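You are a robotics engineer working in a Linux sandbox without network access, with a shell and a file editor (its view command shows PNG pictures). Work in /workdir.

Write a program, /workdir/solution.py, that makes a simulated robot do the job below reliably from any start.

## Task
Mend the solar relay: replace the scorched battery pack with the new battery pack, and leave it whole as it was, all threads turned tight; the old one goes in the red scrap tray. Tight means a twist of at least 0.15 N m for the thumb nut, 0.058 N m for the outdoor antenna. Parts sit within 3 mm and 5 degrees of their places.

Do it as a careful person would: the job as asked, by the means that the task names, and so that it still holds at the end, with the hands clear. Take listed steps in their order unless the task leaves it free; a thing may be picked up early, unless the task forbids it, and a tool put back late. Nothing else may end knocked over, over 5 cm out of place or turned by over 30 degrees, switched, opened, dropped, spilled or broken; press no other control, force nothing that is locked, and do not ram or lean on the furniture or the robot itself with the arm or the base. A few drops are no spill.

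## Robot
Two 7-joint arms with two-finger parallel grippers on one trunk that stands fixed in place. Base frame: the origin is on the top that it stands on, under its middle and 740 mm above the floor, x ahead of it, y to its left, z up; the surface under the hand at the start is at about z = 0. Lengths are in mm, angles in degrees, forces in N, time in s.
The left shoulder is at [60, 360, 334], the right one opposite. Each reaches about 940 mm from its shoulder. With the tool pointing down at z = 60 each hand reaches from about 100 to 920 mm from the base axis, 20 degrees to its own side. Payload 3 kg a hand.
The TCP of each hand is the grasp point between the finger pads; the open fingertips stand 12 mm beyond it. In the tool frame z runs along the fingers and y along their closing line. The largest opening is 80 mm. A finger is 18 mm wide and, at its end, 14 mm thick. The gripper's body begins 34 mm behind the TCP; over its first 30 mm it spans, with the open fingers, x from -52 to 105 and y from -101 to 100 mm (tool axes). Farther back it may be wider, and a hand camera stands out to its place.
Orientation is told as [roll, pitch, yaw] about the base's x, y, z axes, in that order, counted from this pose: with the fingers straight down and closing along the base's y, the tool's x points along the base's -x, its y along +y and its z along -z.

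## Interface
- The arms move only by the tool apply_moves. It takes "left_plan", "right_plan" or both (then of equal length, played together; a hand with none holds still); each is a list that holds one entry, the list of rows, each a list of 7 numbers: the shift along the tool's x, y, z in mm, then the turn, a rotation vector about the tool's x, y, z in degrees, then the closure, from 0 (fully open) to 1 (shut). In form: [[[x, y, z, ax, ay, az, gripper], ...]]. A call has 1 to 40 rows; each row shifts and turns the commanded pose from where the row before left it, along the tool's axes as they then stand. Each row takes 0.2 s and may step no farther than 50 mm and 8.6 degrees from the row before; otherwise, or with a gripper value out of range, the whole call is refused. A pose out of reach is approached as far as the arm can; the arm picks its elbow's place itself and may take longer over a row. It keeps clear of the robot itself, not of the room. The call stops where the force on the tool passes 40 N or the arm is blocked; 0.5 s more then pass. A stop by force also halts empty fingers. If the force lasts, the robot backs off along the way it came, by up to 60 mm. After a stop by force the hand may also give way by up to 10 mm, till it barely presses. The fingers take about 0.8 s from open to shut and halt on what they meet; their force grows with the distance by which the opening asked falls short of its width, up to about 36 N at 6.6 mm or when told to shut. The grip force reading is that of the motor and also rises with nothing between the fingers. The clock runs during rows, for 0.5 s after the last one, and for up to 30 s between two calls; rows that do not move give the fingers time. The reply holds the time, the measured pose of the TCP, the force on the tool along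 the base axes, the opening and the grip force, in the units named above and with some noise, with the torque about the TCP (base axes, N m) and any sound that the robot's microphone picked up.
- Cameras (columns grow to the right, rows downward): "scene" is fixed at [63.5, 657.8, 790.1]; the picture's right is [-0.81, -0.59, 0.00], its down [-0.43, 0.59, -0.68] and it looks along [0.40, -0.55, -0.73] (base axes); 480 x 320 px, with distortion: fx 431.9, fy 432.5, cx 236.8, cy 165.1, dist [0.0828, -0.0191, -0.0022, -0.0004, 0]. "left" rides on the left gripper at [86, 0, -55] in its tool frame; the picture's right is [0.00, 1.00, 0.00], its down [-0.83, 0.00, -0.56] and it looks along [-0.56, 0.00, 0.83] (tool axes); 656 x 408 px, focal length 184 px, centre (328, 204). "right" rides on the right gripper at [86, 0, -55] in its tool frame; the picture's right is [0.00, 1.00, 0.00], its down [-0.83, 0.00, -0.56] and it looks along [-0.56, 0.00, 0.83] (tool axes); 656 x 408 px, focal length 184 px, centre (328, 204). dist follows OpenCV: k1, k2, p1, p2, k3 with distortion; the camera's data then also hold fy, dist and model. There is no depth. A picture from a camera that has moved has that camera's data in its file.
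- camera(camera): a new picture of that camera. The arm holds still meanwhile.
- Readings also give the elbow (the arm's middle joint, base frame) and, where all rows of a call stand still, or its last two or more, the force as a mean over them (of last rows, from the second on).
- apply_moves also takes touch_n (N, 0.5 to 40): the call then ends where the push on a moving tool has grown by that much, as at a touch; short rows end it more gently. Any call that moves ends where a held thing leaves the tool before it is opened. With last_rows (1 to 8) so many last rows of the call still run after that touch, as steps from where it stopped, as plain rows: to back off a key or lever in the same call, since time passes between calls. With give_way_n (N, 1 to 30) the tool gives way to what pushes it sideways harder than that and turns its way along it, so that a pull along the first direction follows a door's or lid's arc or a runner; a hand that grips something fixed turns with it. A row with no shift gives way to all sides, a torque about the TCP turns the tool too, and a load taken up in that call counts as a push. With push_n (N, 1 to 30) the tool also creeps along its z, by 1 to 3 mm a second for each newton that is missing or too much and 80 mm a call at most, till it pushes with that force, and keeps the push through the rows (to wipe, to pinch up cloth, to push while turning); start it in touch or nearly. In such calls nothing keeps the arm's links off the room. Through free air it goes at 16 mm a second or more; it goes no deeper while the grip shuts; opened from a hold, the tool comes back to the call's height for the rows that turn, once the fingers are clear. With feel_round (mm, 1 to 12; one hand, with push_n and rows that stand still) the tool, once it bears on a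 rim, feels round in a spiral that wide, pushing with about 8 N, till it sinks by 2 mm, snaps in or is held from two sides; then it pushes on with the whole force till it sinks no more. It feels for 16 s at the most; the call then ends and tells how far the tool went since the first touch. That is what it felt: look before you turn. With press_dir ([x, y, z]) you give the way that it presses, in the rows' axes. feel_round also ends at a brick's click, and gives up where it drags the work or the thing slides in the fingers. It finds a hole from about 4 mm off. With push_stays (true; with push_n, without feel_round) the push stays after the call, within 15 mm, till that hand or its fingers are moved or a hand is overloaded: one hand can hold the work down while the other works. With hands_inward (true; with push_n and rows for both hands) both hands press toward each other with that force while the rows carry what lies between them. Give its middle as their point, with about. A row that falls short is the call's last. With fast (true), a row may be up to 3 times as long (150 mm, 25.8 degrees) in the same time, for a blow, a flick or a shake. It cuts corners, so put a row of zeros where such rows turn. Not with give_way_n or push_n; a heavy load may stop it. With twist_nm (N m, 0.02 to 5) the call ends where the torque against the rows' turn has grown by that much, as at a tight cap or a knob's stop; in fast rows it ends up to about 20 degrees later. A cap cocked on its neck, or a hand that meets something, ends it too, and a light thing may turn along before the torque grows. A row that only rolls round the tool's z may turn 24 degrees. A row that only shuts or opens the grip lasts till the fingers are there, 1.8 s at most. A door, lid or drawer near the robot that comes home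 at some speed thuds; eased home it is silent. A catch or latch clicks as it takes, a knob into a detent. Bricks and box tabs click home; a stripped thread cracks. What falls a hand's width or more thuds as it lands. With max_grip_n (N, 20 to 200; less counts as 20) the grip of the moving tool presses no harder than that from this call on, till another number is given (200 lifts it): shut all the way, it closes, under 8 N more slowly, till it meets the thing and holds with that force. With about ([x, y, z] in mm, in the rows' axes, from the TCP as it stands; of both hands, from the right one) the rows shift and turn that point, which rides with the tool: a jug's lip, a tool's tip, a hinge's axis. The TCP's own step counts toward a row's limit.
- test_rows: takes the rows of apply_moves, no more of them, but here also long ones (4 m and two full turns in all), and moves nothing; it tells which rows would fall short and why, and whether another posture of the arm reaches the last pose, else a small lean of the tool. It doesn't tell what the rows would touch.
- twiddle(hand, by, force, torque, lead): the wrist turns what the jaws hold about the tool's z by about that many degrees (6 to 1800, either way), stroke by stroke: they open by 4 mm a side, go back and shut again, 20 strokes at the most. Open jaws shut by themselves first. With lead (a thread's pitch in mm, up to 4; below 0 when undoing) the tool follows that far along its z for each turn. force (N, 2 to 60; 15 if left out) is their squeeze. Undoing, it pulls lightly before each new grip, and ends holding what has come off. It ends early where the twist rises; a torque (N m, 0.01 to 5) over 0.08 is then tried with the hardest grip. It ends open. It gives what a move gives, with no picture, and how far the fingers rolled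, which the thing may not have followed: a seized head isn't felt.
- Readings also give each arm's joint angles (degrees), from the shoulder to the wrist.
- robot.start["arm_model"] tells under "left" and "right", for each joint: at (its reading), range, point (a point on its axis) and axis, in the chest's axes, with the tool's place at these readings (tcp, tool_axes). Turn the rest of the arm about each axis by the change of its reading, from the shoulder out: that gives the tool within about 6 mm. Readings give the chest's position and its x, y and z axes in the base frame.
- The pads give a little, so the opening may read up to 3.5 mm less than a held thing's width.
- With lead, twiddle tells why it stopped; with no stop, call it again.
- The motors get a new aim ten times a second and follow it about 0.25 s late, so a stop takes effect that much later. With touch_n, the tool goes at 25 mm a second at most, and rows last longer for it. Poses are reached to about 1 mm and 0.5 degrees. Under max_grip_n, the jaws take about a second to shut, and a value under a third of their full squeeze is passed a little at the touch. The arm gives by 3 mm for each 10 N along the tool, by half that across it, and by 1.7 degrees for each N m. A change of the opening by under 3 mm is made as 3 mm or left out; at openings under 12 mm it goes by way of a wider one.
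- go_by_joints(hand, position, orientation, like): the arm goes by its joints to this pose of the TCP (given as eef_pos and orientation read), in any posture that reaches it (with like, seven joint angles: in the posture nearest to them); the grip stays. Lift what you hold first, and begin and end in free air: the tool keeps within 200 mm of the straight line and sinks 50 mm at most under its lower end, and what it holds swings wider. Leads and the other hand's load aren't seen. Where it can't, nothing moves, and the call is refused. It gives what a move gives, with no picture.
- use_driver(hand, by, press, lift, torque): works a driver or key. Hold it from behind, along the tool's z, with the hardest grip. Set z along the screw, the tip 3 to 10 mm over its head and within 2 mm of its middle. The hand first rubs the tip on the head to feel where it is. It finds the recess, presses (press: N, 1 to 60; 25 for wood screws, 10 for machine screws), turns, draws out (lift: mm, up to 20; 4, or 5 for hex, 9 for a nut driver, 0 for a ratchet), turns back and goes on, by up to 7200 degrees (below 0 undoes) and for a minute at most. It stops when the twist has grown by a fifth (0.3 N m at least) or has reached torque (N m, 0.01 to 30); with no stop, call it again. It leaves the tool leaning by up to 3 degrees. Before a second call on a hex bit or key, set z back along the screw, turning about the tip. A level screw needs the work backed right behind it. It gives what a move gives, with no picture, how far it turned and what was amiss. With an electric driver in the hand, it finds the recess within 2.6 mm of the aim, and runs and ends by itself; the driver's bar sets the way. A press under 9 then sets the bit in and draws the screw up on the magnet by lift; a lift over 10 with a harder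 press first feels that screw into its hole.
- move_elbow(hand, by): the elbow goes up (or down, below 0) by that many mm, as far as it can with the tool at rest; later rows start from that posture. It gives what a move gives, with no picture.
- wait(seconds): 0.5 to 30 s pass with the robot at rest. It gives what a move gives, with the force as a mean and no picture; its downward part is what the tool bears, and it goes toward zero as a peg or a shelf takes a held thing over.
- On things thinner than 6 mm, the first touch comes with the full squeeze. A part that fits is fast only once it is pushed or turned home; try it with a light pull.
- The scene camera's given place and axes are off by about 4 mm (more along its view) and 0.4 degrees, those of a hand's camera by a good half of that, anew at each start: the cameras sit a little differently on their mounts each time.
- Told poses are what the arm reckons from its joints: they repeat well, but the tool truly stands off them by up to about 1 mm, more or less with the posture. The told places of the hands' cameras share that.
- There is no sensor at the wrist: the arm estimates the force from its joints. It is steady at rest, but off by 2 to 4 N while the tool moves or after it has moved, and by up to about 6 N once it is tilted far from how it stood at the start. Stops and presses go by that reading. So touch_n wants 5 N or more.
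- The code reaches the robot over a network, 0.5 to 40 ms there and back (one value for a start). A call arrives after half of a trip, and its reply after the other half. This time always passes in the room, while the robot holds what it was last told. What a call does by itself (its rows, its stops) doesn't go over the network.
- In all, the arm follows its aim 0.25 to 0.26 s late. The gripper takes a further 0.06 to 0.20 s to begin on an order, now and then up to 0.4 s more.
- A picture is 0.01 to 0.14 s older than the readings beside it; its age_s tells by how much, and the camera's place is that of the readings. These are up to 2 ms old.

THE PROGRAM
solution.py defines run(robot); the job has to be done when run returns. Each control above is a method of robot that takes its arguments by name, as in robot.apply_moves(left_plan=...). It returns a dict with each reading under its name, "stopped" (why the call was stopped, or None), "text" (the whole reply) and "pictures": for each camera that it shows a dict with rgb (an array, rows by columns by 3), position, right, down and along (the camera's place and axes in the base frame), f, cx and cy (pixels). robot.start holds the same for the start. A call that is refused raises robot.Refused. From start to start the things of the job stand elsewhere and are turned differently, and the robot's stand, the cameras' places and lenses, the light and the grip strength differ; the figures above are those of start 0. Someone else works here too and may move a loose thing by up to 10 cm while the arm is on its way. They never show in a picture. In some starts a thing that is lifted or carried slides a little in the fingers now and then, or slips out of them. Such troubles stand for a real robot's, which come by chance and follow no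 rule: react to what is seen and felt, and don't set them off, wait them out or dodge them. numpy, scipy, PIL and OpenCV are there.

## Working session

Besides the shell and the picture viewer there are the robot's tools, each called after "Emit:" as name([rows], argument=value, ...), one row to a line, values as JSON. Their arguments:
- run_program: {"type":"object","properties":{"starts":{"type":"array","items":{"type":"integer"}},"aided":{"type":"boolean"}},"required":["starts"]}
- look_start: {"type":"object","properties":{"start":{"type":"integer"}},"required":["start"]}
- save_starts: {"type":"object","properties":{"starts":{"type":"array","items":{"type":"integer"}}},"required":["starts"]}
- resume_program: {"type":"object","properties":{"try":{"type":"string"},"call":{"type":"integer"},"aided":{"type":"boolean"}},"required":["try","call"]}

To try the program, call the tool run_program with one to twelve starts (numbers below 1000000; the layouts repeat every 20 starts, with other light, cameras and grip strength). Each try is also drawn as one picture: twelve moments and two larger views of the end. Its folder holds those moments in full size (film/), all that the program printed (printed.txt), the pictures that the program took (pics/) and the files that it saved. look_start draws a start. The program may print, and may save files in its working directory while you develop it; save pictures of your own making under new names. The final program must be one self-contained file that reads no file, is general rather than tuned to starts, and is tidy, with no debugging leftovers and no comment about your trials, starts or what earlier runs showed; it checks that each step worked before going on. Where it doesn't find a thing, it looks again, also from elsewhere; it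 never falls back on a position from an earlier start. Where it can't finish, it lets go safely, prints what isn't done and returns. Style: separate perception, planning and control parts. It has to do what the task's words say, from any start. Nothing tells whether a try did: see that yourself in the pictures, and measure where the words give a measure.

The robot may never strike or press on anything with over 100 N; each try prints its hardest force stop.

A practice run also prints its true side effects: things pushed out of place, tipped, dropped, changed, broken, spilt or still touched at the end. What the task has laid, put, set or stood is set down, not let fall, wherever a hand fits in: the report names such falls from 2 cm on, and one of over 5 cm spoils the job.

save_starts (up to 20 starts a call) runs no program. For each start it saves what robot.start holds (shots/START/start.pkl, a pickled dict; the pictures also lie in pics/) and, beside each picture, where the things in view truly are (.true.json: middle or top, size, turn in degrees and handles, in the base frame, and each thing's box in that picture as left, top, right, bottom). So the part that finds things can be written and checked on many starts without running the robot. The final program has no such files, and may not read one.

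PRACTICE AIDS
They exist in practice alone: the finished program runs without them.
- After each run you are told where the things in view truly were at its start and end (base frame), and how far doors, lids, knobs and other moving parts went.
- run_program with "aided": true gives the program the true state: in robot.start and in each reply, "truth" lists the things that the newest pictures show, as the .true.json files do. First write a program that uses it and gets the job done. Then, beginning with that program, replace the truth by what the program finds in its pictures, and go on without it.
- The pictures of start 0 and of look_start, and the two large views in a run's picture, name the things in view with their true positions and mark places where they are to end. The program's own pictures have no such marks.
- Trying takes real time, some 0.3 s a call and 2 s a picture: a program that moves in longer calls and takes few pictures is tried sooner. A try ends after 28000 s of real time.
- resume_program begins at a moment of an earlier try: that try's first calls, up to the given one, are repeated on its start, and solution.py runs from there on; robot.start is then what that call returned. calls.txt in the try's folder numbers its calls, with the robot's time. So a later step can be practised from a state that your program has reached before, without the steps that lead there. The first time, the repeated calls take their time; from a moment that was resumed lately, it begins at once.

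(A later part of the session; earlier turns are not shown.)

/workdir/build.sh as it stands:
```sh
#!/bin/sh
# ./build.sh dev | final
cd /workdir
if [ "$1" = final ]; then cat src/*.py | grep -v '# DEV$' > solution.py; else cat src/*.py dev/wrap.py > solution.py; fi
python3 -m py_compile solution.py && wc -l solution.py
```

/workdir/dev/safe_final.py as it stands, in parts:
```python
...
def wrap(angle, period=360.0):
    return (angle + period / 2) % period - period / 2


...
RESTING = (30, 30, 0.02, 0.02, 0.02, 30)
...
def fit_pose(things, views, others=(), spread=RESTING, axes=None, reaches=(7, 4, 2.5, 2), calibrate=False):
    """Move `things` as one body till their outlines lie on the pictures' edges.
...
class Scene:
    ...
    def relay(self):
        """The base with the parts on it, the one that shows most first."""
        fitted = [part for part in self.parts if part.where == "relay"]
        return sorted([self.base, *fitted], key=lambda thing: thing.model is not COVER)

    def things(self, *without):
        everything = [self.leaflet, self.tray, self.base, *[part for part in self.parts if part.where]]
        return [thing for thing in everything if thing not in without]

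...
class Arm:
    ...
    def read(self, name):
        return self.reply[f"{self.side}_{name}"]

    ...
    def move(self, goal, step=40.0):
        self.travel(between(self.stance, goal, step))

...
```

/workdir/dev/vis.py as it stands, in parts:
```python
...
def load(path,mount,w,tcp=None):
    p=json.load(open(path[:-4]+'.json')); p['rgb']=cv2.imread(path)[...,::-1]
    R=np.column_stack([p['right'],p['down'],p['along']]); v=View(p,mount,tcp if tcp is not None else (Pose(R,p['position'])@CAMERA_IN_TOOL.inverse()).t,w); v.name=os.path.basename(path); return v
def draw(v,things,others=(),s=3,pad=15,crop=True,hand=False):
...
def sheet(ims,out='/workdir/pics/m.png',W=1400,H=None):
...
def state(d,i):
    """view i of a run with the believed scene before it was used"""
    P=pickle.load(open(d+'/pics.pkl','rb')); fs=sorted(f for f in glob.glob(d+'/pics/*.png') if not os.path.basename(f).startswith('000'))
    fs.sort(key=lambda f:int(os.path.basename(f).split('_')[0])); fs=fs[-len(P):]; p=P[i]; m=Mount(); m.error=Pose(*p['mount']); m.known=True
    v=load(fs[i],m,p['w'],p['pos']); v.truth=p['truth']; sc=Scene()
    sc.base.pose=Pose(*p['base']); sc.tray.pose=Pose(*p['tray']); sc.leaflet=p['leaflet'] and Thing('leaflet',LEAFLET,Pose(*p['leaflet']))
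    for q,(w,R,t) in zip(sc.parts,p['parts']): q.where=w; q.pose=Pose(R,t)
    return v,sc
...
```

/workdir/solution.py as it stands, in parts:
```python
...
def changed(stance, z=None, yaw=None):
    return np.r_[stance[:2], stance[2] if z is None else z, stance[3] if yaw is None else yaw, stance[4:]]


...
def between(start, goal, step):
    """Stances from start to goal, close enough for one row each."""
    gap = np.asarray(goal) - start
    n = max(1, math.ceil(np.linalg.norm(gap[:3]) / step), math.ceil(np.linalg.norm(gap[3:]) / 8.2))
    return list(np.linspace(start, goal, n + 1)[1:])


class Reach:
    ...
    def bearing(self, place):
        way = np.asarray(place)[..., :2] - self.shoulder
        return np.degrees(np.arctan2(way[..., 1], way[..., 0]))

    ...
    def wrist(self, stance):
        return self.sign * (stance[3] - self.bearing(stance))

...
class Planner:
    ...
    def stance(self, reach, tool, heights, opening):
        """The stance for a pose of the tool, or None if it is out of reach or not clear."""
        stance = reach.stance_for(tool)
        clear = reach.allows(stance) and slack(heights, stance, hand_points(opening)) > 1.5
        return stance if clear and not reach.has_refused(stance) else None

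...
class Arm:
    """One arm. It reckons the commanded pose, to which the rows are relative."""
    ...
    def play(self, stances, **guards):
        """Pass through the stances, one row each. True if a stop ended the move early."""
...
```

```bash
cd /workdir && cat > /tmp/b.py <<'E'
exec(open('/workdir/dev/vis.py').read())
d='runs/045_start410'
ims=[]
for i in (109,110):
    v,sc=state(d,i); rel=sc.relay()
    ims.append(draw(v,rel,sc.things(*rel),s=2,crop=False))
    for reaches in [(7,4,2.5,2),(4,3,2,2),(12,7,4,2.5,2)]:
      for spread in (RESTING,(3,3,.02,.02,.02,5)):
        f=fit_pose(rel,[v],sc.things(*rel),spread,reaches=reaches); print(i,reaches,spread[0],round(f.quality,2),round(f.edges,2),f.pose.t-rel[0].pose.t,round(f.move.yaw,1))
f=fit_pose(rel,[v],sc.things(*rel)); ims.append(draw(v,f.things,sc.things(*rel),s=2,crop=False))
sheet(ims[1:],H=600)
E
python3 /tmp/b.py
```

```text
109 (7, 4, 2.5, 2) 30 0.71 0.83 [-0.4 -0.5 -0. ] -0.1
109 (7, 4, 2.5, 2) 3 0.71 0.83 [-0.4 -0.5 -0. ] -0.1
109 (4, 3, 2, 2) 30 0.71 0.83 [-0.4 -0.5 -0. ] -0.1
109 (4, 3, 2, 2) 3 0.71 0.83 [-0.4 -0.5 -0. ] -0.1
109 (12, 7, 4, 2.5, 2) 30 0.71 0.83 [-0.4 -0.5 -0. ] -0.1
109 (12, 7, 4, 2.5, 2) 3 0.71 0.83 [-0.4 -0.5 -0. ] -0.1
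110 (7, 4, 2.5, 2) 30 0.73 0.84 [18.3  2.   0. ] -0.7
110 (7, 4, 2.5, 2) 3 0.8 0.84 [-0.   0.5  0. ] -0.8
110 (4, 3, 2, 2) 30 0.81 0.88 [2.7 0.7 0. ] -0.8
110 (4, 3, 2, 2) 3 0.8 0.84 [-0.   0.5  0. ] -0.8
110 (12, 7, 4, 2.5, 2) 30 0.58 0.67 [32.1  3.2  0. ] -0.8
110 (12, 7, 4, 2.5, 2) 3 0.8 0.84 [-0.   0.5  0. ] -0.8
```

View /workdir/pics/m.png

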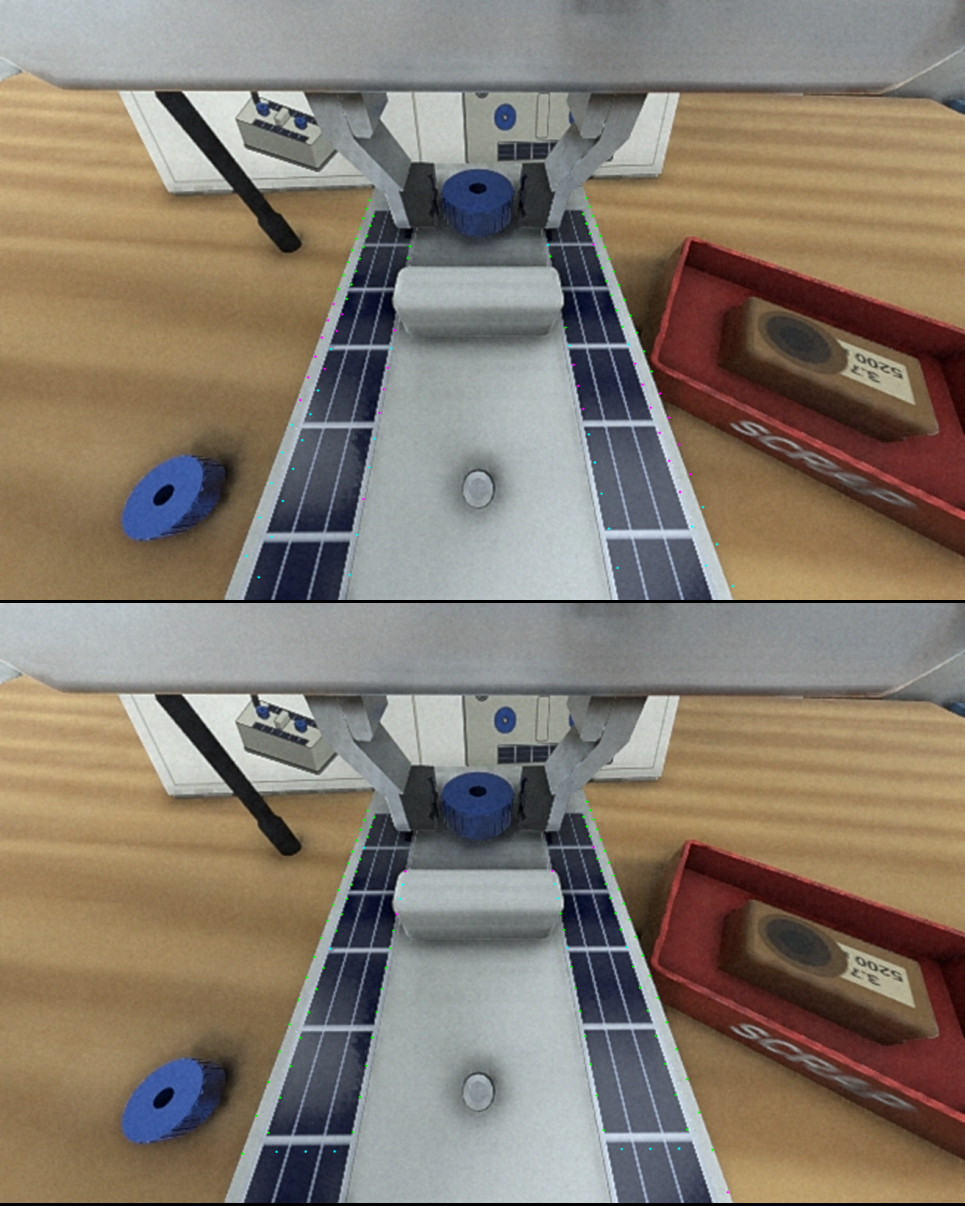

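```bash
cd /workdir && awk '/^===== 17/,0' runs/045_start408/log.txt | grep -v "   gap" | awk '/plan pick table.*261/{p=1} p' | head -24 | cut -c1-200; echo; awk '/^===== 17/,0' runs/045_start412/log.txt | grep -v "   gap" | awk '/plan pick table.*251/{p=1} p' | head -90 | cut -c1-230; cat dev/reg.py
```

```text
  plan pick table True [311.3, 90.8, 16.7, 173.4, -0.0, 18.0] 261.0 24.4
#549 mo r 818.1 308.4 92.0 97.7 | 0.0 0.2 -133.9 F -0.8 -0.3 0.6 T 0.11 w 32.4 J 33 -147 by=200 right hand out of reach, approached as far as the arm can: row 1
#550 test 
#551 ap r 820.9 297.5 92.3 75.9 | 0.0 18.1 173.6 F -1.0 -0.8 1.2 T 0.23 w 35.3 J 16 -64
#552 pic 115
   follow thumb nut q 0.75 e 0.81 n 100 moved [-0.0, 0.3, 0.0] 1.3 tilt 0.0 ERR [0.7, 0.2, 0.0] - tilt 0
#553 ap r 821.9 298.1 92.7 59.5 | 0.0 18.0 173.6 F -1.5 -1.2 0.6 T 0.13 w 35.3 J 14 -61
#554 ap r 824.2 311.4 91.6 16.7 | 0.0 18.0 173.6 F -2.1 -0.3 1.1 T 0.19 w 35.3 J 11 -56 touch=7
#555 pic 116
   follow thumb nut q 0 e 0 n 0 moved [0.0, 0.0, 0.0] 0.0 tilt 0.0 ERR [0.7, 0.2, 0.0] - tilt 0
#556 ap r 825.6 297.7 92.7 59.6 | 0.0 18.0 173.6 F -1.5 -1.2 -0.5 T 0.03 w 35.3 J 15 -61
RETRY thumb nut
  plan pick table True [311.3, 91.0, 16.7, 173.4, -0.0, 18.0] 261.0 24.4
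#557 test 
#558 ap r 832.0 297.2 92.5 75.6 | 0.0 18.0 173.6 F -0.8 -0.1 0.3 T 0.14 w 35.3 J 15 -64
#559 pic 117
   follow thumb nut q 0.71 e 0.78 n 100 moved [0.3, 0.1, 0.0] 1.4 tilt 0.0 ERR [1.0, 0.3, 0.0] - tilt 0
#560 ap r 833.0 297.9 92.9 59.5 | 0.0 18.0 173.6 F -2.0 -1.3 2.1 T 0.17 w 35.3 J 13 -62
#561 ap r 835.3 311.7 90.5 16.6 | 0.0 18.1 173.1 F -0.4 0.8 0.7 T 0.12 w 35.3 J 10 -56 touch=7
#562 pic 118
   follow thumb nut q 0 e 0 n 0 moved [0.0, 0.0, 0.0] 0.0 tilt 0.0 ERR [1.0, 0.3, 0.0] - tilt 0
#563 ap r 836.7 298.0 92.7 59.1 | 0.0 18.0 173.1 F -1.1 -0.9 -1.2 T 0.12 w 35.3 J 14 -61
RETRY thumb nut
  plan pick table True [311.6, 91.1, 16.7, 173.4, -0.0, 18.0] 261.0 24.4

  plan pick table True [221.4, 97.1, 18.2, 154.8, -0.0, 24.0] 251.0 24.4
   way refused
#490 test 
#491 ap r 753.7 229.2 110.2 199.6 | -0.1 -0.1 115.4 F 0.8 -1.1 -2.5 T 0.12 w 35.2 J 4 -45
RETRY thumb nut
  plan pick table True [222.1, 96.7, 18.5, -25.2, -0.0, -18.0] 251.0 24.4
#492 test 
#493 ap r 763.1 209.6 102.4 61.0 | 0.0 -17.8 -25.3 F 1.7 -1.4 -1.4 T 0.16 w 35.2 J -30 115
#494 pic 100
   follow thumb nut q 0.94 e 0.97 n 100 moved [-0.4, 0.0, 0.0] 1.2 tilt 0.0 ERR [0.2, -0.4, 0.0] - tilt 0
#495 ap r 764.1 209.4 102.4 61.1 | 0.1 -17.8 -25.2 F 0.5 -1.3 -1.4 T 0.07 w 35.2 J -32 113
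#496 ap r 766.4 221.7 96.8 18.8 | 0.0 -17.8 -25.2 F 1.5 -1.4 -1.7 T 0.11 w 35.2 J -35 101 touch=7
#497 pic 101
   follow thumb nut q 0.49 e 0.6 n 100 moved [-0.3, 0.3, -0.0] -5.2 tilt 0.0 ERR [-0.1, -0.1, 0.0] - tilt 0
#498 ap r 767.4 221.6 96.7 18.4 | 0.0 -17.8 -25.2 F 0.91 -1.15 -1.59 T 0.09 w 23.7 J -35 101
  plan put table [332.0, -110.6, 18.5, 90.0, -0.0, -18.0] 0.0
#499 mo r 768.4 221.6 96.7 18.4 | 0.1 -18.0 -25.2 F 0.9 -1.1 -1.1 T 0.03 w 23.7 J -33 106 by=200 right hand out of reach, approached as far as the arm can: row 1
#500 test 
#501 ap r 772.8 332.3 -110.4 43.4 | 0.1 -18.0 89.8 F 1.2 -1.2 -2.3 T 0.16 w 23.7 J -15 17
#502 pic 102
   held thumb nut q 0.76 e 1.0 n 100 moved [0.2, -0.2, -0.0] 0.0 tilt 0.2 ERR [0.4, -0.0, -0.1] - tilt 0
   in hand [3.4, -0.1, 18.4] [-0.0, 0.1, -17.7]
#503 ap r 773.7 332.2 -110.2 43.5 | -0.2 -17.6 89.9 F 2.1 -0.1 -2.3 T 0.24 w 23.7 J -15 17
#504 ap r 776.3 332.3 -110.1 18.4 | -0.2 -17.6 89.9 F 1.6 -0.7 -0.7 T 0.12 w 23.7 J -17 5 touch=5 stopped in row 10 (right hand): TOUCH
   touch True -0.13
#505 ap r 777.4 332.2 -110.1 18.4 | -0.2 -17.6 89.9 F 1.61 -0.5 -1.13 T 0.12 w 32.6 J -17 5
#506 ap r 778.7 332.0 -124.2 61.3 | -0.3 -17.6 89.9 F 1.2 -0.9 -1.5 T 0.12 w 32.6 J -15 26
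#507 pic 103
   follow thumb nut q 0.65 e 0.88 n 100 moved [0.4, 0.4, -0.0] -2.7 tilt 0.0 ERR [0.4, -0.6, 0.0] - tilt 0
  settled table [332.4, -107.6, 0.0] 0.0
  plan pick table True [332.4, -107.6, 14.5, 90.0, -0.0, 0.0] 0 24.4
#508 test 
#509 ap r 781.0 332.5 -106.8 58.8 | -0.1 -2.3 89.8 F 0.9 -0.7 -2.2 T 0.11 w 32.6 J -26 98
#510 pic 104
   follow thumb nut q 0.91 e 0.97 n 100 moved [-0.0, 0.2, 0.0] -6.5 tilt 0.0 ERR [0.4, -0.4, 0.0] - tilt 0
#511 ap r 782.0 332.5 -106.7 58.8 | -0.1 -2.4 89.8 F 0.9 -0.7 -2.1 T 0.13 w 32.6 J -26 98
#512 ap r 784.3 332.6 -106.0 14.6 | -0.1 -2.2 89.9 F 2.2 -0.6 -2.3 T 0.12 w 32.6 J -23 88 touch=7
#513 pic 105
   follow thumb nut q 0.86 e 0.91 n 100 moved [0.2, -0.1, -0.0] 11.1 tilt 0.0 ERR [0.6, -0.5, 0.0] - tilt 0
#514 ap r 785.4 332.5 -106.1 14.6 | -0.1 -2.2 89.9 F 2.28 -0.55 -2.36 T 0.13 w 24.0 J -23 88
  plan put relay [259.6, 14.8, 81.5, 166.2, -0.0, 0.0] 0.0
#515 test right hand would fall short: row 11 (row 11: joint 5, 6 at its end (1 is at the shoulder); short by 8.0 mm and 4.0 degrees; another posture of the arm reaches the last pose)
#516 test right hand would fall short: row 14 (row 14: joint 5, 6 at its end (1 is at the shoulder); short by 30.0 mm and 4.0 degrees; another posture of the arm reaches the last pose)
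#517 test right hand would fall short: row 7 (row 7: joint 5, 6 at its end (1 is at the shoulder); short by 30.0 mm and 4.0 degrees; another posture of the arm reaches the last pose)
#518 test right hand would fall short: row 14 (row 14: joint 5, 6 at its end (1 is at the shoulder); short by 17.0 mm and 2.0 degrees; another posture of the arm reaches the last pose)
#519 test right hand would fall short: row 4, 5, 6, 7, 8, 9, 10, 11, 17 (row 4: joint 5, 6 at its end (1 is at the shoulder); short by 11.0 mm and 0.0 degrees; another posture of the arm reaches the last pose)
   way refused
#520 test right hand would fall short: row 3, 4, 5, 6 (row 3: joint 5, 6 at its end (1 is at the shoulder); short by 16.0 mm and 0.0 degrees; another posture of the arm reaches the last pose)
#521 test right hand would fall short: row 4, 5, 6, 7 (row 4: joint 5, 6, 7 at its end (1 is at the shoulder); short by 18.0 mm and 0.0 degrees; another posture of the arm reaches the last pose)
#522 test right hand would fall short: row 4, 5, 6, 7, 8, 9 (row 4: joint 5, 6 at its end (1 is at the shoulder); short by 13.0 mm and 0.0 degrees; another posture of the arm reaches the last pose)
#523 test right hand would fall short: row 5, 7, 8, 9 (row 5: joint 5, 6 at its end (1 is at the shoulder); short by 24.0 mm and 0.0 degrees; another posture of the arm reaches the last pose)
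#524 test right hand would fall short: row 4, 5, 6, 7, 8, 9, 10, 11, 12 (row 4: joint 5, 6 at its end (1 is at the shoulder); short by 14.0 mm and 0.0 degrees; another posture of the arm reaches the last pose)
#525 test right hand would fall short: row 11 (row 11: joint 5, 6 at its end (1 is at the shoulder); short by 8.0 mm and 4.0 degrees; another posture of the arm reaches the last pose)
#526 test right hand would fall short: row 14 (row 14: joint 5, 6 at its end (1 is at the shoulder); short by 30.0 mm and 4.0 degrees; another posture of the arm reaches the last pose)
#527 test right hand would fall short: row 7 (row 7: joint 5, 6 at its end (1 is at the shoulder); short by 30.0 mm and 4.0 degrees; another posture of the arm reaches the last pose)
#528 test right hand would fall short: row 14 (row 14: joint 5, 6 at its end (1 is at the shoulder); short by 17.0 mm and 2.0 degrees; another posture of the arm reaches the last pose)
#529 test right hand would fall short: row 4, 5, 6, 7, 8, 9, 10, 11, 17 (row 4: joint 5, 6 at its end (1 is at the shoulder); short by 11.0 mm and 0.0 degrees; another posture of the arm reaches the last pose)
RETRY thumb nut
  plan put relay [259.6, 14.8, 81.5, 211.2, -0.0, 0.0] 0.0
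#530 test right hand would fall short: row 15 (row 15: joint 5, 6 at its end (1 is at the shoulder); short by 4.0 mm and 3.0 degrees; another posture of the arm reaches the last pose)
#531 test right hand would fall short: row 19 (row 19: joint 5, 6 at its end (1 is at the shoulder); short by 30.0 mm and 4.0 degrees; another posture of the arm reaches the last pose)
#532 test right hand would fall short: row 7 (row 7: joint 5, 6 at its end (1 is at the shoulder); short by 30.0 mm and 4.0 degrees; another posture of the arm reaches the last pose)
#533 test right hand would fall short: row 19 (row 19: joint 5, 6 at its end (1 is at the shoulder); short by 17.0 mm and 2.0 degrees; another posture of the arm reaches the last pose)
#534 test right hand would fall short: row 4, 5, 6, 7, 8, 9, 10, 11, 17 (row 4: joint 5, 6 at its end (1 is at the shoulder); short by 11.0 mm and 0.0 degrees; another posture of the arm reaches the last pose)
   way refused
#535 test right hand would fall short: row 3, 4, 5, 6 (row 3: joint 5, 6 at its end (1 is at the shoulder); short by 16.0 mm and 0.0 degrees; another posture of the arm reaches the last pose)
#536 test right hand would fall short: row 4, 5, 6, 7 (row 4: joint 5, 6, 7 at its end (1 is at the shoulder); short by 18.0 mm and 0.0 degrees; another posture of the arm reaches the last pose)
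#537 test right hand would fall short: row 4, 5, 6, 7, 8, 9 (row 4: joint 5, 6 at its end (1 is at the shoulder); short by 13.0 mm and 0.0 degrees; another posture of the arm reaches the last pose)
#538 test right hand would fall short: row 5, 7, 8, 9 (row 5: joint 5, 6 at its end (1 is at the shoulder); short by 24.0 mm and 0.0 degrees; another posture of the arm reaches the last pose)
#539 test right hand would fall short: row 4, 5, 6, 7, 8, 9, 10, 11, 12 (row 4: joint 5, 6 at its end (1 is at the shoulder); short by 14.0 mm and 0.0 degrees; another posture of the arm reaches the last pose)
#540 test right hand would fall short: row 15 (row 15: joint 5, 6 at its end (1 is at the shoulder); short by 4.0 mm and 3.0 degrees; another posture of the arm reaches the last pose)
#541 test right hand would fall short: row 19 (row 19: joint 5, 6 at its end (1 is at the shoulder); short by 30.0 mm and 4.0 degrees; another posture of the arm reaches the last pose)
#542 test right hand would fall short: row 7 (row 7: joint 5, 6 at its end (1 is at the shoulder); short by 30.0 mm and 4.0 degrees; another posture of the arm reaches the last pose)
#543 test right hand would fall short: row 19 (row 19: joint 5, 6 at its end (1 is at the shoulder); short by 17.0 mm and 2.0 degrees; another posture of the arm reaches the last pose)
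#544 test right hand would fall short: row 4, 5, 6, 7, 8, 9, 10, 11, 17 (row 4: joint 5, 6 at its end (1 is at the shoulder); short by 11.0 mm and 0.0 degrees; another posture of the arm reaches the last pose)
RETRY thumb nut
  plan put relay [259.6, 14.8, 81.5, 121.2, -0.0, 0.0] 0.0
#545 test right hand would fall short: row 7 (row 7: joint 5, 6 at its end (1 is at the shoulder); short by 30.0 mm and 6.0 degrees; another posture of the arm reaches the last pose)
#546 test right hand would fall short: row 8 (row 8: joint 5, 6 at its end (1 is at the shoulder); short by 30.0 mm and 4.0 degrees; another posture of the arm reaches the last pose)
#547 test right hand would fall short: row 7 (row 7: joint 5, 6 at its end (1 is at the shoulder); short by 30.0 mm and 4.0 degrees; another posture of the arm reaches the last pose)
#548 test right hand would fall short: row 8 (row 8: joint 5, 6 at its end (1 is at the shoulder); short by 17.0 mm and 2.0 degrees; another posture of the arm reaches the last pose)
#549 test right hand would fall short: row 4, 5, 6, 7, 8, 9, 10, 11 (row 4: joint 5, 6 at its end (1 is at the shoulder); short by 11.0 mm and 0.0 degrees; another posture of the arm reaches the last pose)
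   way refused
#550 test right hand would fall short: row 3, 4, 5, 6 (row 3: joint 5, 6 at its end (1 is at the shoulder); short by 16.0 mm and 0.0 degrees; another posture of the arm reaches the last pose)
#551 test right hand would fall short: row 4, 5, 6, 7 (row 4: joint 5, 6, 7 at its end (1 is at the shoulder); short by 18.0 mm and 0.0 degrees; another posture of the arm reaches the last pose)
#552 test right hand would fall short: row 4, 5, 6, 7, 8, 9 (row 4: joint 5, 6 at its end (1 is at the shoulder); short by 13.0 mm and 0.0 degrees; another posture of the arm reaches the last pose)
#553 test right hand would fall short: row 5, 7, 8, 9 (row 5: joint 5, 6 at its end (1 is at the shoulder); short by 24.0 mm and 0.0 degrees; another posture of the arm reaches the last pose)
#554 test right hand would fall short: row 4, 5, 6, 7, 8, 9, 10, 11, 12 (row 4: joint 5, 6 at its end (1 is at the shoulder); short by 14.0 mm and 0.0 degrees; another posture of the arm reaches the last pose)
#555 test right hand would fall short: row 7 (row 7: joint 5, 6 at its end (1 is at the shoulder); short by 30.0 mm and 6.0 degrees; another posture of the arm reaches the last pose)
#556 test right hand would fall short: row 8 (row 8: joint 5, 6 at its end (1 is at the shoulder); short by 30.0 mm and 4.0 degrees; another posture of the arm reaches the last pose)
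# regression: refit each resting/held small part in saved pictures
exec(open('/workdir/dev/vis.py').read())
from multiprocessing import Pool
import collections
def log(*a): pass
def report(*a): pass
NAMES=sys.argv[1].split(',')
TN={'thumb nut':'thumb nut','sleeve':'sleeve','antenna':'antenna','cover':'solar cover','board':'board','clamp':'clamp','old pack':'scorched','new pack':'new batt'}
HALF={'cover':37.5,'new pack':10,'old pack':10,'board':6,'sleeve':7,'clamp':7.5,'thumb nut':8,'antenna':48}
def one(d):
    P=pickle.load(open(d+'/pics.pkl','rb')); out=[]
    for i,p in enumerate(P):
        if 'parts' not in p or i<8 or not p['truth']: continue
        near=[k for k,(w,R,t) in enumerate(p['parts']) if w and np.linalg.norm(t[:2]-p['pos'][:2])<12 and p['pos'][2]-t[2]<150]
        near=[k for k in near if relay_parts()[k].name in NAMES]
        if not near: continue
        v,sc=state(d,i)
        for k in near:
            q=sc.parts[k]; ts=[t for t in v.truth if TN[q.name] in t['name'] and 'centre' in t and np.linalg.norm(np.array(t['centre'])-q.centre)<8]
            if not ts or (q.name=='sleeve' and q.where=='relay' and sc.parts[4].where=='relay'): continue
            o=sc.things(q); held=q.where=='hand'
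            f=fit_pose([q],[v],o,ROUND_IN_HAND if held else SEATED if q.where=='relay' else RESTING,v.hand.pose.R if held else None,(4,3,2,2) if q.where=='relay' else (7,4,2.5,2))
            out.append(((q.name,q.where,'close' if p['pos'][2]-q.pose.t[2]<q.height+10 else 'far'),f.quality,f.edges,f.area,*(v.hand.pose.R.T@(f.pose@(0,0,HALF[q.name])-ts[0]['centre']))))
    return out
with Pool(2) as p: R=sum(p.map(one,sys.argv[2:]),[])
for k in sorted({r[0] for r in R}):
    a=np.array([r[1:] for r in R if r[0]==k]); np.set_printoptions(precision=2,suppress=True)
    print(k,len(a),'q,e,a med',np.median(a[:,:3],0),'min',a[:,:3].min(0),'err',a[:,3:].mean(0),'sd',a[:,3:].std(0))
```

```bash
cd /workdir && python3 - <<'E'
import pickle,numpy as np
s=pickle.load(open('shots/0/start.pkl','rb'))
m=s['arm_model']['right']
print(type(m), m.keys() if isinstance(m,dict) else '')
for k,v in m.items(): print(k,v) if k!='joints' else [print(j) for j in v]
E
awk '/^===== 17/,0' runs/045_start412/log.txt | grep -v "   gap" | awk '/^#48[4-9]/' | cut -c1-250; grep -h "joint 5\|joint 6" runs/0[34]*/log.txt | grep -o "joint [0-9, ]* at its end" | sort | uniq -c; grep -l "joint 5, 6" runs/0[34]*/log.txt
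```

```text
<class 'dict'> dict_keys(['at', 'range', 'point', 'axis', 'slides', 'tcp', 'tool_axes'])
at [19.07, -8.34, 4.92, 123.06, 0.89, 65.26, 23.63]
range [[-164.0, 164.0], [-99.0, 99.0], [-164.0, 164.0], [6.0, 174.0], [-164.0, 164.0], [-33.0, 179.0], [-209.0, 119.0]]
point [[60.0, -360.0, 0.0], [60.0, -360.0, 0.0], [16.7, -375.0, 312.7], [91.2, -341.7, 324.6], [442.0, -187.2, 238.8], [442.0, -187.2, 238.8], [522.6, -151.9, 131.8]]
axis [[0.0, 0.0, 1.0], [-0.3267, 0.9451, 0.0], [-0.1371, -0.0474, 0.9894], [-0.4057, 0.9139, -0.0124], [0.8322, 0.3637, -0.4186], [-0.3998, 0.9166, 0.0016], [-0.0007, 0.0014, -1.0]]
slides [False, False, False, False, False, False, False]
tcp [522.5, -151.7, 31.8]
tool_axes [[-1.0, 0.0011, 0.0007], [0.0011, 1.0, 0.0014], [-0.0007, 0.0014, -1.0]]
#484 test 
#485 ap r 738.5 224.7 96.1 107.0 | 0.0 0.0 115.2 F 0.8 -1.4 -0.6 T 0.16 w 32.3 J 0 -45
#486 pic 98
#487 test 
#488 ap r 742.7 224.5 96.1 106.8 | 0.3 -0.2 -4.7 F 1.1 -1.0 -2.2 T 0.18 w 32.3 J -12 70
#489 pic 99
     94 joint 5, 6 at its end
     11 joint 5, 6, 7 at its end
     28 joint 6, 7 at its end
runs/045_start412/log.txt
```

```bash
cd /workdir && OMP_NUM_THREADS=1 python3 dev/stuck.py runs/045_start411; cat dev/landings.py | head -30; python3 dev/landings.py runs/0[23]*_start* 2>/dev/null | tail -40
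```

```text
runs/045_start411 sleeve astray c [379.  87.  18.] inbase [-5. 29. 18.] t 8 SHOVE None t 0 flat 16352 free 0 allowed 0 slack [] dead 0 near antenna108,thumb nut150,thumb nut142,sleeve116
exec(open('/workdir/dev/vis.py').read())
import re
TN={'thumb nut':'thumb nut','sleeve':'sleeve','antenna':'antenna','cover':'solar cover','board':'board','clamp':'clamp','old pack':'scorched','new pack':'new batt'}
def landings(d):
    try: P=pickle.load(open(d+'/pics.pkl','rb'))
    except Exception: return
    ev=None; step=0; pos=None
    for l in open(d+'/log.txt'):
        if l.startswith('====='): step=int(l.split()[1]) if l.split()[1].isdigit() else step+1
        m=re.match(r'#\d+ ap . [\d.]+ (\S+) (\S+) (\S+)',l)
        if m: pos=np.array(list(map(float,m.groups())))
        if l.startswith('DROP'): kind='inj'
        if l.startswith('LOST'): ev=(l[5:].strip(),step,pos,locals().get('kind','real'),[]); kind='real'
        m=re.match(r'#\d+ pic (\d+)',l)
        if m and ev:
            ev[4].append(int(m[1]))
            if len(ev[4])==3:
                name,step,at,k,pics=ev; ev=None
                if pics[-1]>=len(P) or 'parts' not in P[pics[-1]]: continue
                ts=[t for i in pics for t in P[i]['truth'] or [] if TN[name] in t['name'] and 'centre' in t]
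                others=[np.array(t) for (w,R,t),q in zip(P[pics[-1]]['parts'],relay_parts()) if q.name==name and w]
                ts=[t for t in ts if all(np.linalg.norm((t['centre']-o)[:2])>6 for o in others)]
                yield d,name,step,k,at,pics,(ts[-1] if ts else None),Pose(*P[pics[-1]]['base'])
if __name__=='__main__':
    R=[r for d in sys.argv[1:] for r in landings(d)]
    for d,name,step,k,at,pics,t,base in sorted(R,key=lambda r:(r[1],r[2])):
        print(d[5:].replace('_start',':'),name,'S%d'%step,k,'z%d'%at[2],*(['inbase',(base.inverse()@t['centre']).round().astype(int).tolist(),'d%d'%np.linalg.norm((t['centre']-at)[:2]),'tilt',t['tilt']] if t else ['unseen']))
039:405 antenna S1 inj z96 inbase [4, 137, 48] d0 tilt 0
039:406 antenna S1 inj z96 inbase [-4, -132, 48] d2 tilt 0
039:407 antenna S1 inj z103 inbase [0, 131, 7] d5 tilt 92
039:400 antenna S11 inj z99 inbase [77, -119, 7] d57 tilt 92
037:242 antenna S18 inj z159 inbase [-64, 39, 115] d13 tilt 0
039:401 antenna S18 inj z158 inbase [-108, 106, 7] d88 tilt 92
037:242 board S5 inj z68 inbase [-75, -60, 15] d31 tilt 24
037:259 board S5 inj z103 inbase [0, 0, 54] d0 tilt 0
037:241 board S14 inj z104 inbase [53, 71, 11] d72 tilt 14
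039:401 board S14 inj z101 inbase [114, 55, 6] d39 tilt 0
039:401 clamp S11 inj z99 inbase [0, 0, 38] d1 tilt 0
039:406 clamp S11 inj z98 inbase [0, -1, 38] d1 tilt 0
033:205 cover S4 real z159 inbase [1, 1, 47] d1 tilt 0
035:209 cover S4 real z158 inbase [0, 0, 47] d0 tilt 0
037:257 cover S4 inj z139 inbase [-39, 298, 39] d132 tilt 168
033:205 new pack S10 real z48 inbase [1, 23, 23] d25 tilt 10
033:209 new pack S10 real z54 inbase [-70, -83, 15] d27 tilt 8
039:403 new pack S10 inj z105 inbase [0, 0, 21] d0 tilt 0
037:242 old pack S9 inj z83 inbase [-13, 22, 24] d54 tilt 7
037:247 old pack S9 inj z99 inbase [0, -9, 24] d8 tilt 12
039:400 old pack S9 inj z111 inbase [0, 0, 21] d0 tilt 0
037:247 sleeve S6 inj z55 inbase [-57, 135, 7] d75 tilt 0
037:259 sleeve S6 inj z72 inbase [53, -18, 17] d44 tilt 180
039:400 sleeve S6 inj z103 inbase [44, -1, 41] d56 tilt 0
039:405 sleeve S7 inj z39 inbase [132, 79, 7] d1 tilt 0
035:223 sleeve S12 real z47 inbase [96, 127, 7] d46 tilt 0
039:405 sleeve S12 inj z102 inbase [-14, 27, 17] d40 tilt 90
039:406 sleeve S12 inj z102 inbase [-33, 28, 17] d30 tilt 90
037:242 sleeve S13 inj z102 inbase [45, 0, 41] d0 tilt 0
037:240 thumb nut S2 inj z104 inbase [33, -3, 77] d43 tilt 26
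037:244 thumb nut S2 inj z94 inbase [26, 15, 75] d77 tilt 0
039:404 thumb nut S2 inj z94 inbase [-27, 176, 8] d101 tilt 180
037:251 thumb nut S3 inj z39 inbase [-109, -117, 8] d1 tilt 0
037:255 thumb nut S3 inj z45 inbase [-105, 90, 8] d17 tilt 0
037:256 thumb nut S3 inj z59 inbase [-79, -96, 8] d18 tilt 0
039:402 thumb nut S3 inj z91 inbase [-26, -73, 8] d19 tilt 180
039:406 thumb nut S3 inj z42 inbase [-108, 88, 8] d32 tilt 0
039:401 thumb nut S16 inj z86 inbase [-44, 0, 81] d0 tilt 0
039:403 thumb nut S16 inj z112 inbase [-1, 36, 76] d55 tilt 0
039:401 thumb nut S17 inj z96 inbase [44, 1, 81] d1 tilt 0
```

```bash
cd /workdir && grep -n " 781.0 s\| 785.4 s" runs/045_start412/calls.txt; cat > dev/x_flip.py <<'E'
def run(robot):
    arm = Arm(robot, 'right')
    def show(tag): print(tag, arm.read('eef_pos'), arm.read('orientation'), arm.read('joint angles'), arm.read('elbow'), arm.reply['stopped'], [l for l in arm.reply['text'].split('\n') if 'reach' in l])
    show('start')
    arm.stance[4:] = 0
    arm.play(between(arm.stance, changed(arm.stance, z=250), 20)); show('rise')
    j = arm.read('joint angles')
    arm.reply = robot.move_elbow(hand='right', by=200); show('elbow')
    like = [-arm.reach.sign * float(arm.reach.bearing(arm.stance)), 0, 0, j[3], 0, abs(j[5]), float(arm.reach.wrist(arm.stance))]
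    print(like)
    arm.reply = robot.go_by_joints(hand='right', position=arm.read('eef_pos'), orientation=arm.read('orientation'), like=like); show('joints'); print(arm.reply['text'][-400:])
E
./build.sh final; cat dev/x_flip.py >> solution.py
```

```text
509:509 781.0 s apply_moves
510:510 781.0 s camera
514:514 785.4 s apply_moves
2149 solution.py
```

Emit:
resume_program(try="045_start412", call=509, aided=true)

```text
start 412: the program ran to its end; ended at 788 s after 3 calls; force stops 0; side effects: none; picture: runs/046_start412/film.png
truly, at the start (base frame, mm): relay base middle [280.0, 54.0, 38.0], turned -122.0 degrees; solar cover middle [280.0, 54.0, 47.0], turned -122.0 degrees; new battery pack middle [361.0, 225.0, 10.0], turned 145.0 degrees; thumb nut middle [304.0, 91.0, 75.0], turned -122.0 degrees; thumb nut middle [257.0, 17.0, 75.0], turned -122.0 degrees; outdoor antenna middle [339.0, 99.0, 115.0], turned -122.0 degrees; red scrap tray top [445.0, -263.0, 4.0], turned -105.0 degrees; leaflet middle [549.0, 72.0, 133.0], turned -95.0 degrees; red scrap tray middle [445.0, -263.0, 12.0], turned -105.0 degrees
truly, at the end (base frame, mm): relay base middle [280.0, 53.0, 38.0], turned -119.0 degrees; solar cover middle [281.0, 54.0, 47.0], turned -119.0 degrees; new battery pack middle [280.0, 53.0, 20.0], turned -119.0 degrees; thumb nut middle [301.0, 92.0, 75.0], turned 165.0 degrees; thumb nut middle [332.0, -107.0, 8.0], turned -161.0 degrees; outdoor antenna middle [379.0, -44.0, 48.0], turned 2.0 degrees; scorched battery pack middle [446.0, -263.0, 14.0], turned -105.0 degrees; red scrap tray top [445.0, -263.0, 4.0], turned -105.0 degrees; red scrap tray middle [445.0, -263.0, 12.0], turned -105.0 degrees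; leaflet middle [549.0, 72.0, 133.0], turned -95.0 degrees
start [332.7, -106.8, 58.7] [-0.1, -2.3, 89.8] [60.5, 28.1, -25.8, 130.6, -147.4, -25.9, 98.0] [197.1, -191.1, 577.9] None []
rise [331.3, -107.0, 117.9] [-0.2, -0.4, 90.2] [63.7, 20.7, -25.4, 129.0, -163.4, -32.9, 115.6] [172.1, -213.0, 603.0] None ['right hand out of reach, approached as far as the arm can: row 4 (row 4: joint 5, 6 at its end (1 is at the shoulder); short by 18.0 mm and 0.0 degrees)']
elbow [331.3, -107.0, 117.8] [-0.2, -0.4, 90.2] [63.7, 20.7, -25.4, 129.0, -163.4, -32.9, 115.6] [172.1, -213.0, 603.0] None ['right hand out of reach, approached as far as the arm can: row 1']
[43.0009779008779, 0, 0, 129.0, 0, 32.9, -47.1983239638769]
joints [331.1, -107.3, 118.0] [-0.3, -0.6, 90.2] [43.3, -2.8, -0.4, 162.0, 0.6, 20.2, -47.8] [108.9, -314.0, 653.9] None []
right_eef_pos: [331.1, -107.3, 118.0]
right_orientation: [-0.3, -0.6, 90.2]
right_contact_force: [1.8, -1.0, -0.8]
right_wrist_torque: [0.17, 0.24, 0.14]
right_grip_width: 32.6
right_gripper_force: 0.1
right_joint angles: [43.3, -2.8, -0.4, 162.0, 0.6, 20.2, -47.8]
right_elbow: [108.9, -314.0, 653.9]
chest position: [0.1, -0.1, 334.1]
chest axes: [[1.0, 0.0, 0.0], [0.0, 1.0, 0.0], [0.0, 0.0, 1.0]]
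```

```bash
cd /workdir && cat > dev/refollow.py <<'E'
# refit single-view follows of the relay / resting parts with different priors
exec(open('/workdir/dev/vis.py').read())
import re
from multiprocessing import Pool
def log(*a): pass
def report(*a): pass
def cases(d):
    L=open(d+'/log.txt').read().split('\n'); step=0; n=0
    for k,l in enumerate(L):
        if l.startswith('====='): step=int(l.split()[1])
        m=re.match(r'#\d+ pic (\d+)',l)
        if m and step:
            nxt=[x for x in L[k+1:k+5]]
            nxt=list(itertools.takewhile(lambda x:not x.startswith(('#','LOST','RETRY')),nxt))
            if any(re.match(r'   follow (relay|cover)',x) for x in nxt) and not any('cands' in x or 'follow antenna' in x for x in nxt): yield int(m[1]),step
def one(d):
    out=[]
    for i,step in cases(d):
        v,sc=state(d,i)
        if step in (4,15) and sc.parts[3].where in('table','astray','studs'): continue
        t=[t for t in v.truth or [] if t['name']=='relay base']
        if not t: continue
        t=t[0]; rel=sc.relay(); o=sc.things(*rel); r=[]
        for sp in (RESTING,(3,3,.02,.02,.02,6),(1.5,1.5,.02,.02,.02,6)):
            f=fit_pose(rel,[v],o,sp); b=f.things[rel.index(sc.base)].pose
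            e=b.R.T@(b.t-t['centre']); r+=[f.quality,e[0],e[1],wrap(b.yaw-t['yaw'])]
        out.append((d,i,step,r))
    return out
if __name__=='__main__':
    with Pool(2) as p: R=sum(p.map(one,sys.argv[1:]),[])
    A=np.array([r[3] for r in R]).reshape(len(R),3,4); np.set_printoptions(precision=2,suppress=True,linewidth=200)
    print(len(R),'rms',np.sqrt((A[:,:,1:]**2).mean(0)).round(2).tolist(),'q',A[:,:,0].mean(0))
    for r,a in zip(R,A):
        if np.abs(a[:,1:3]).max()>1.9 or a[:,0].min()<.55: print(r[0][5:],r[1],'S%d'%r[2],*a)
E
time OMP_NUM_THREADS=1 python3 dev/refollow.py runs/035_start* runs/045_start40[89] runs/045_start41[1-4] | head -50
```

```text
901 rms [[0.76, 0.66, 0.51], [0.51, 0.65, 0.51], [0.51, 0.67, 0.54]] q [0.8 0.8 0.8]
035_start207 39 S7 [ 0.51  1.39 -0.13  0.39] [ 0.5   1.39 -0.13  0.39] [ 0.5   1.37 -0.13  0.39]
035_start207 104 S18 [ 0.48  0.88  0.05 -0.27] [ 0.49  0.88  0.05 -0.27] [ 0.49  0.84  0.05 -0.27]
035_start207 105 S18 [ 0.51  1.21  0.09 -0.42] [ 0.51  1.2   0.09 -0.42] [ 0.51  1.17  0.09 -0.42]
035_start207 107 S18 [0.48 0.76 0.59 0.29] [0.49 0.72 0.59 0.29] [0.49 0.6  0.59 0.31]
035_start209 108 S18 [0.49 0.69 0.02 0.31] [0.49 0.69 0.02 0.31] [ 0.48  0.69 -0.01  0.29]
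035_start222 86 S16 [ 0.83 -0.93 -1.91 -0.5 ] [ 0.84 -0.92 -1.91 -0.5 ] [ 0.81 -0.93 -1.91 -0.5 ]
035_start222 94 S17 [ 0.03 -1.94 -8.95 10.9 ] [ 0.02 -1.59 -8.7  10.98] [ 0.02 -0.79 -8.96 10.98]
035_start222 95 S17 [ 0.83 -0.4  -1.47 -0.38] [ 0.81 -0.4  -1.48 -0.35] [ 0.24 -0.44 -4.95  5.39]
035_start222 99 S18 [ 0.71 -0.08 -2.04 -0.09] [ 0.71 -0.08 -2.04 -0.09] [ 0.72 -0.07 -2.04 -0.08]
035_start222 101 S18 [ 0.68 -0.58 -2.07 -0.09] [ 0.68 -0.59 -2.07 -0.09] [ 0.68 -0.59 -2.07 -0.09]
035_start222 102 S18 [ 0.83 -0.57 -1.93 -0.22] [ 0.82 -0.57 -1.93 -0.22] [ 0.83 -0.57 -1.93 -0.21]
035_start230 39 S7 [0.42 1.33 0.35 0.58] [0.41 1.28 0.35 0.58] [0.41 1.24 0.35 0.58]
035_start230 86 S16 [  0.66 -16.49  -0.16   0.4 ] [ 0.73  0.63 -0.16  0.4 ] [ 0.73  0.63 -0.16  0.41]
035_start231 84 S16 [ 0.78 -4.08  0.48 -0.04] [ 0.82 -1.06  0.48 -0.05] [ 0.81 -0.96  0.48 -0.06]
035_start237 39 S7 [ 0.52  0.5   0.15 -0.26] [ 0.51  0.5   0.14 -0.26] [ 0.52  0.5   0.14 -0.26]
035_start237 52 S9 [ 0.    0.81 -0.3  -0.54] [ 0.    0.81 -0.3  -0.54] [ 0.    0.81 -0.3  -0.54]
035_start237 114 S18 [ 0.54 -0.16  0.39  0.05] [ 0.54 -0.16  0.38  0.04] [ 0.53 -0.17  0.38  0.04]
045_start409 121 S17 [ 0.77  0.24  2.07 -0.36] [ 0.77  0.24  2.07 -0.36] [ 0.77  0.21  2.06 -0.37]
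045_start414 135 S18 [0.51 0.   0.37 0.08] [0.51 0.01 0.37 0.08] [0.51 0.03 0.36 0.07]
real	1m19.280s
user	2m29.481s
sys	0m1.390s
```

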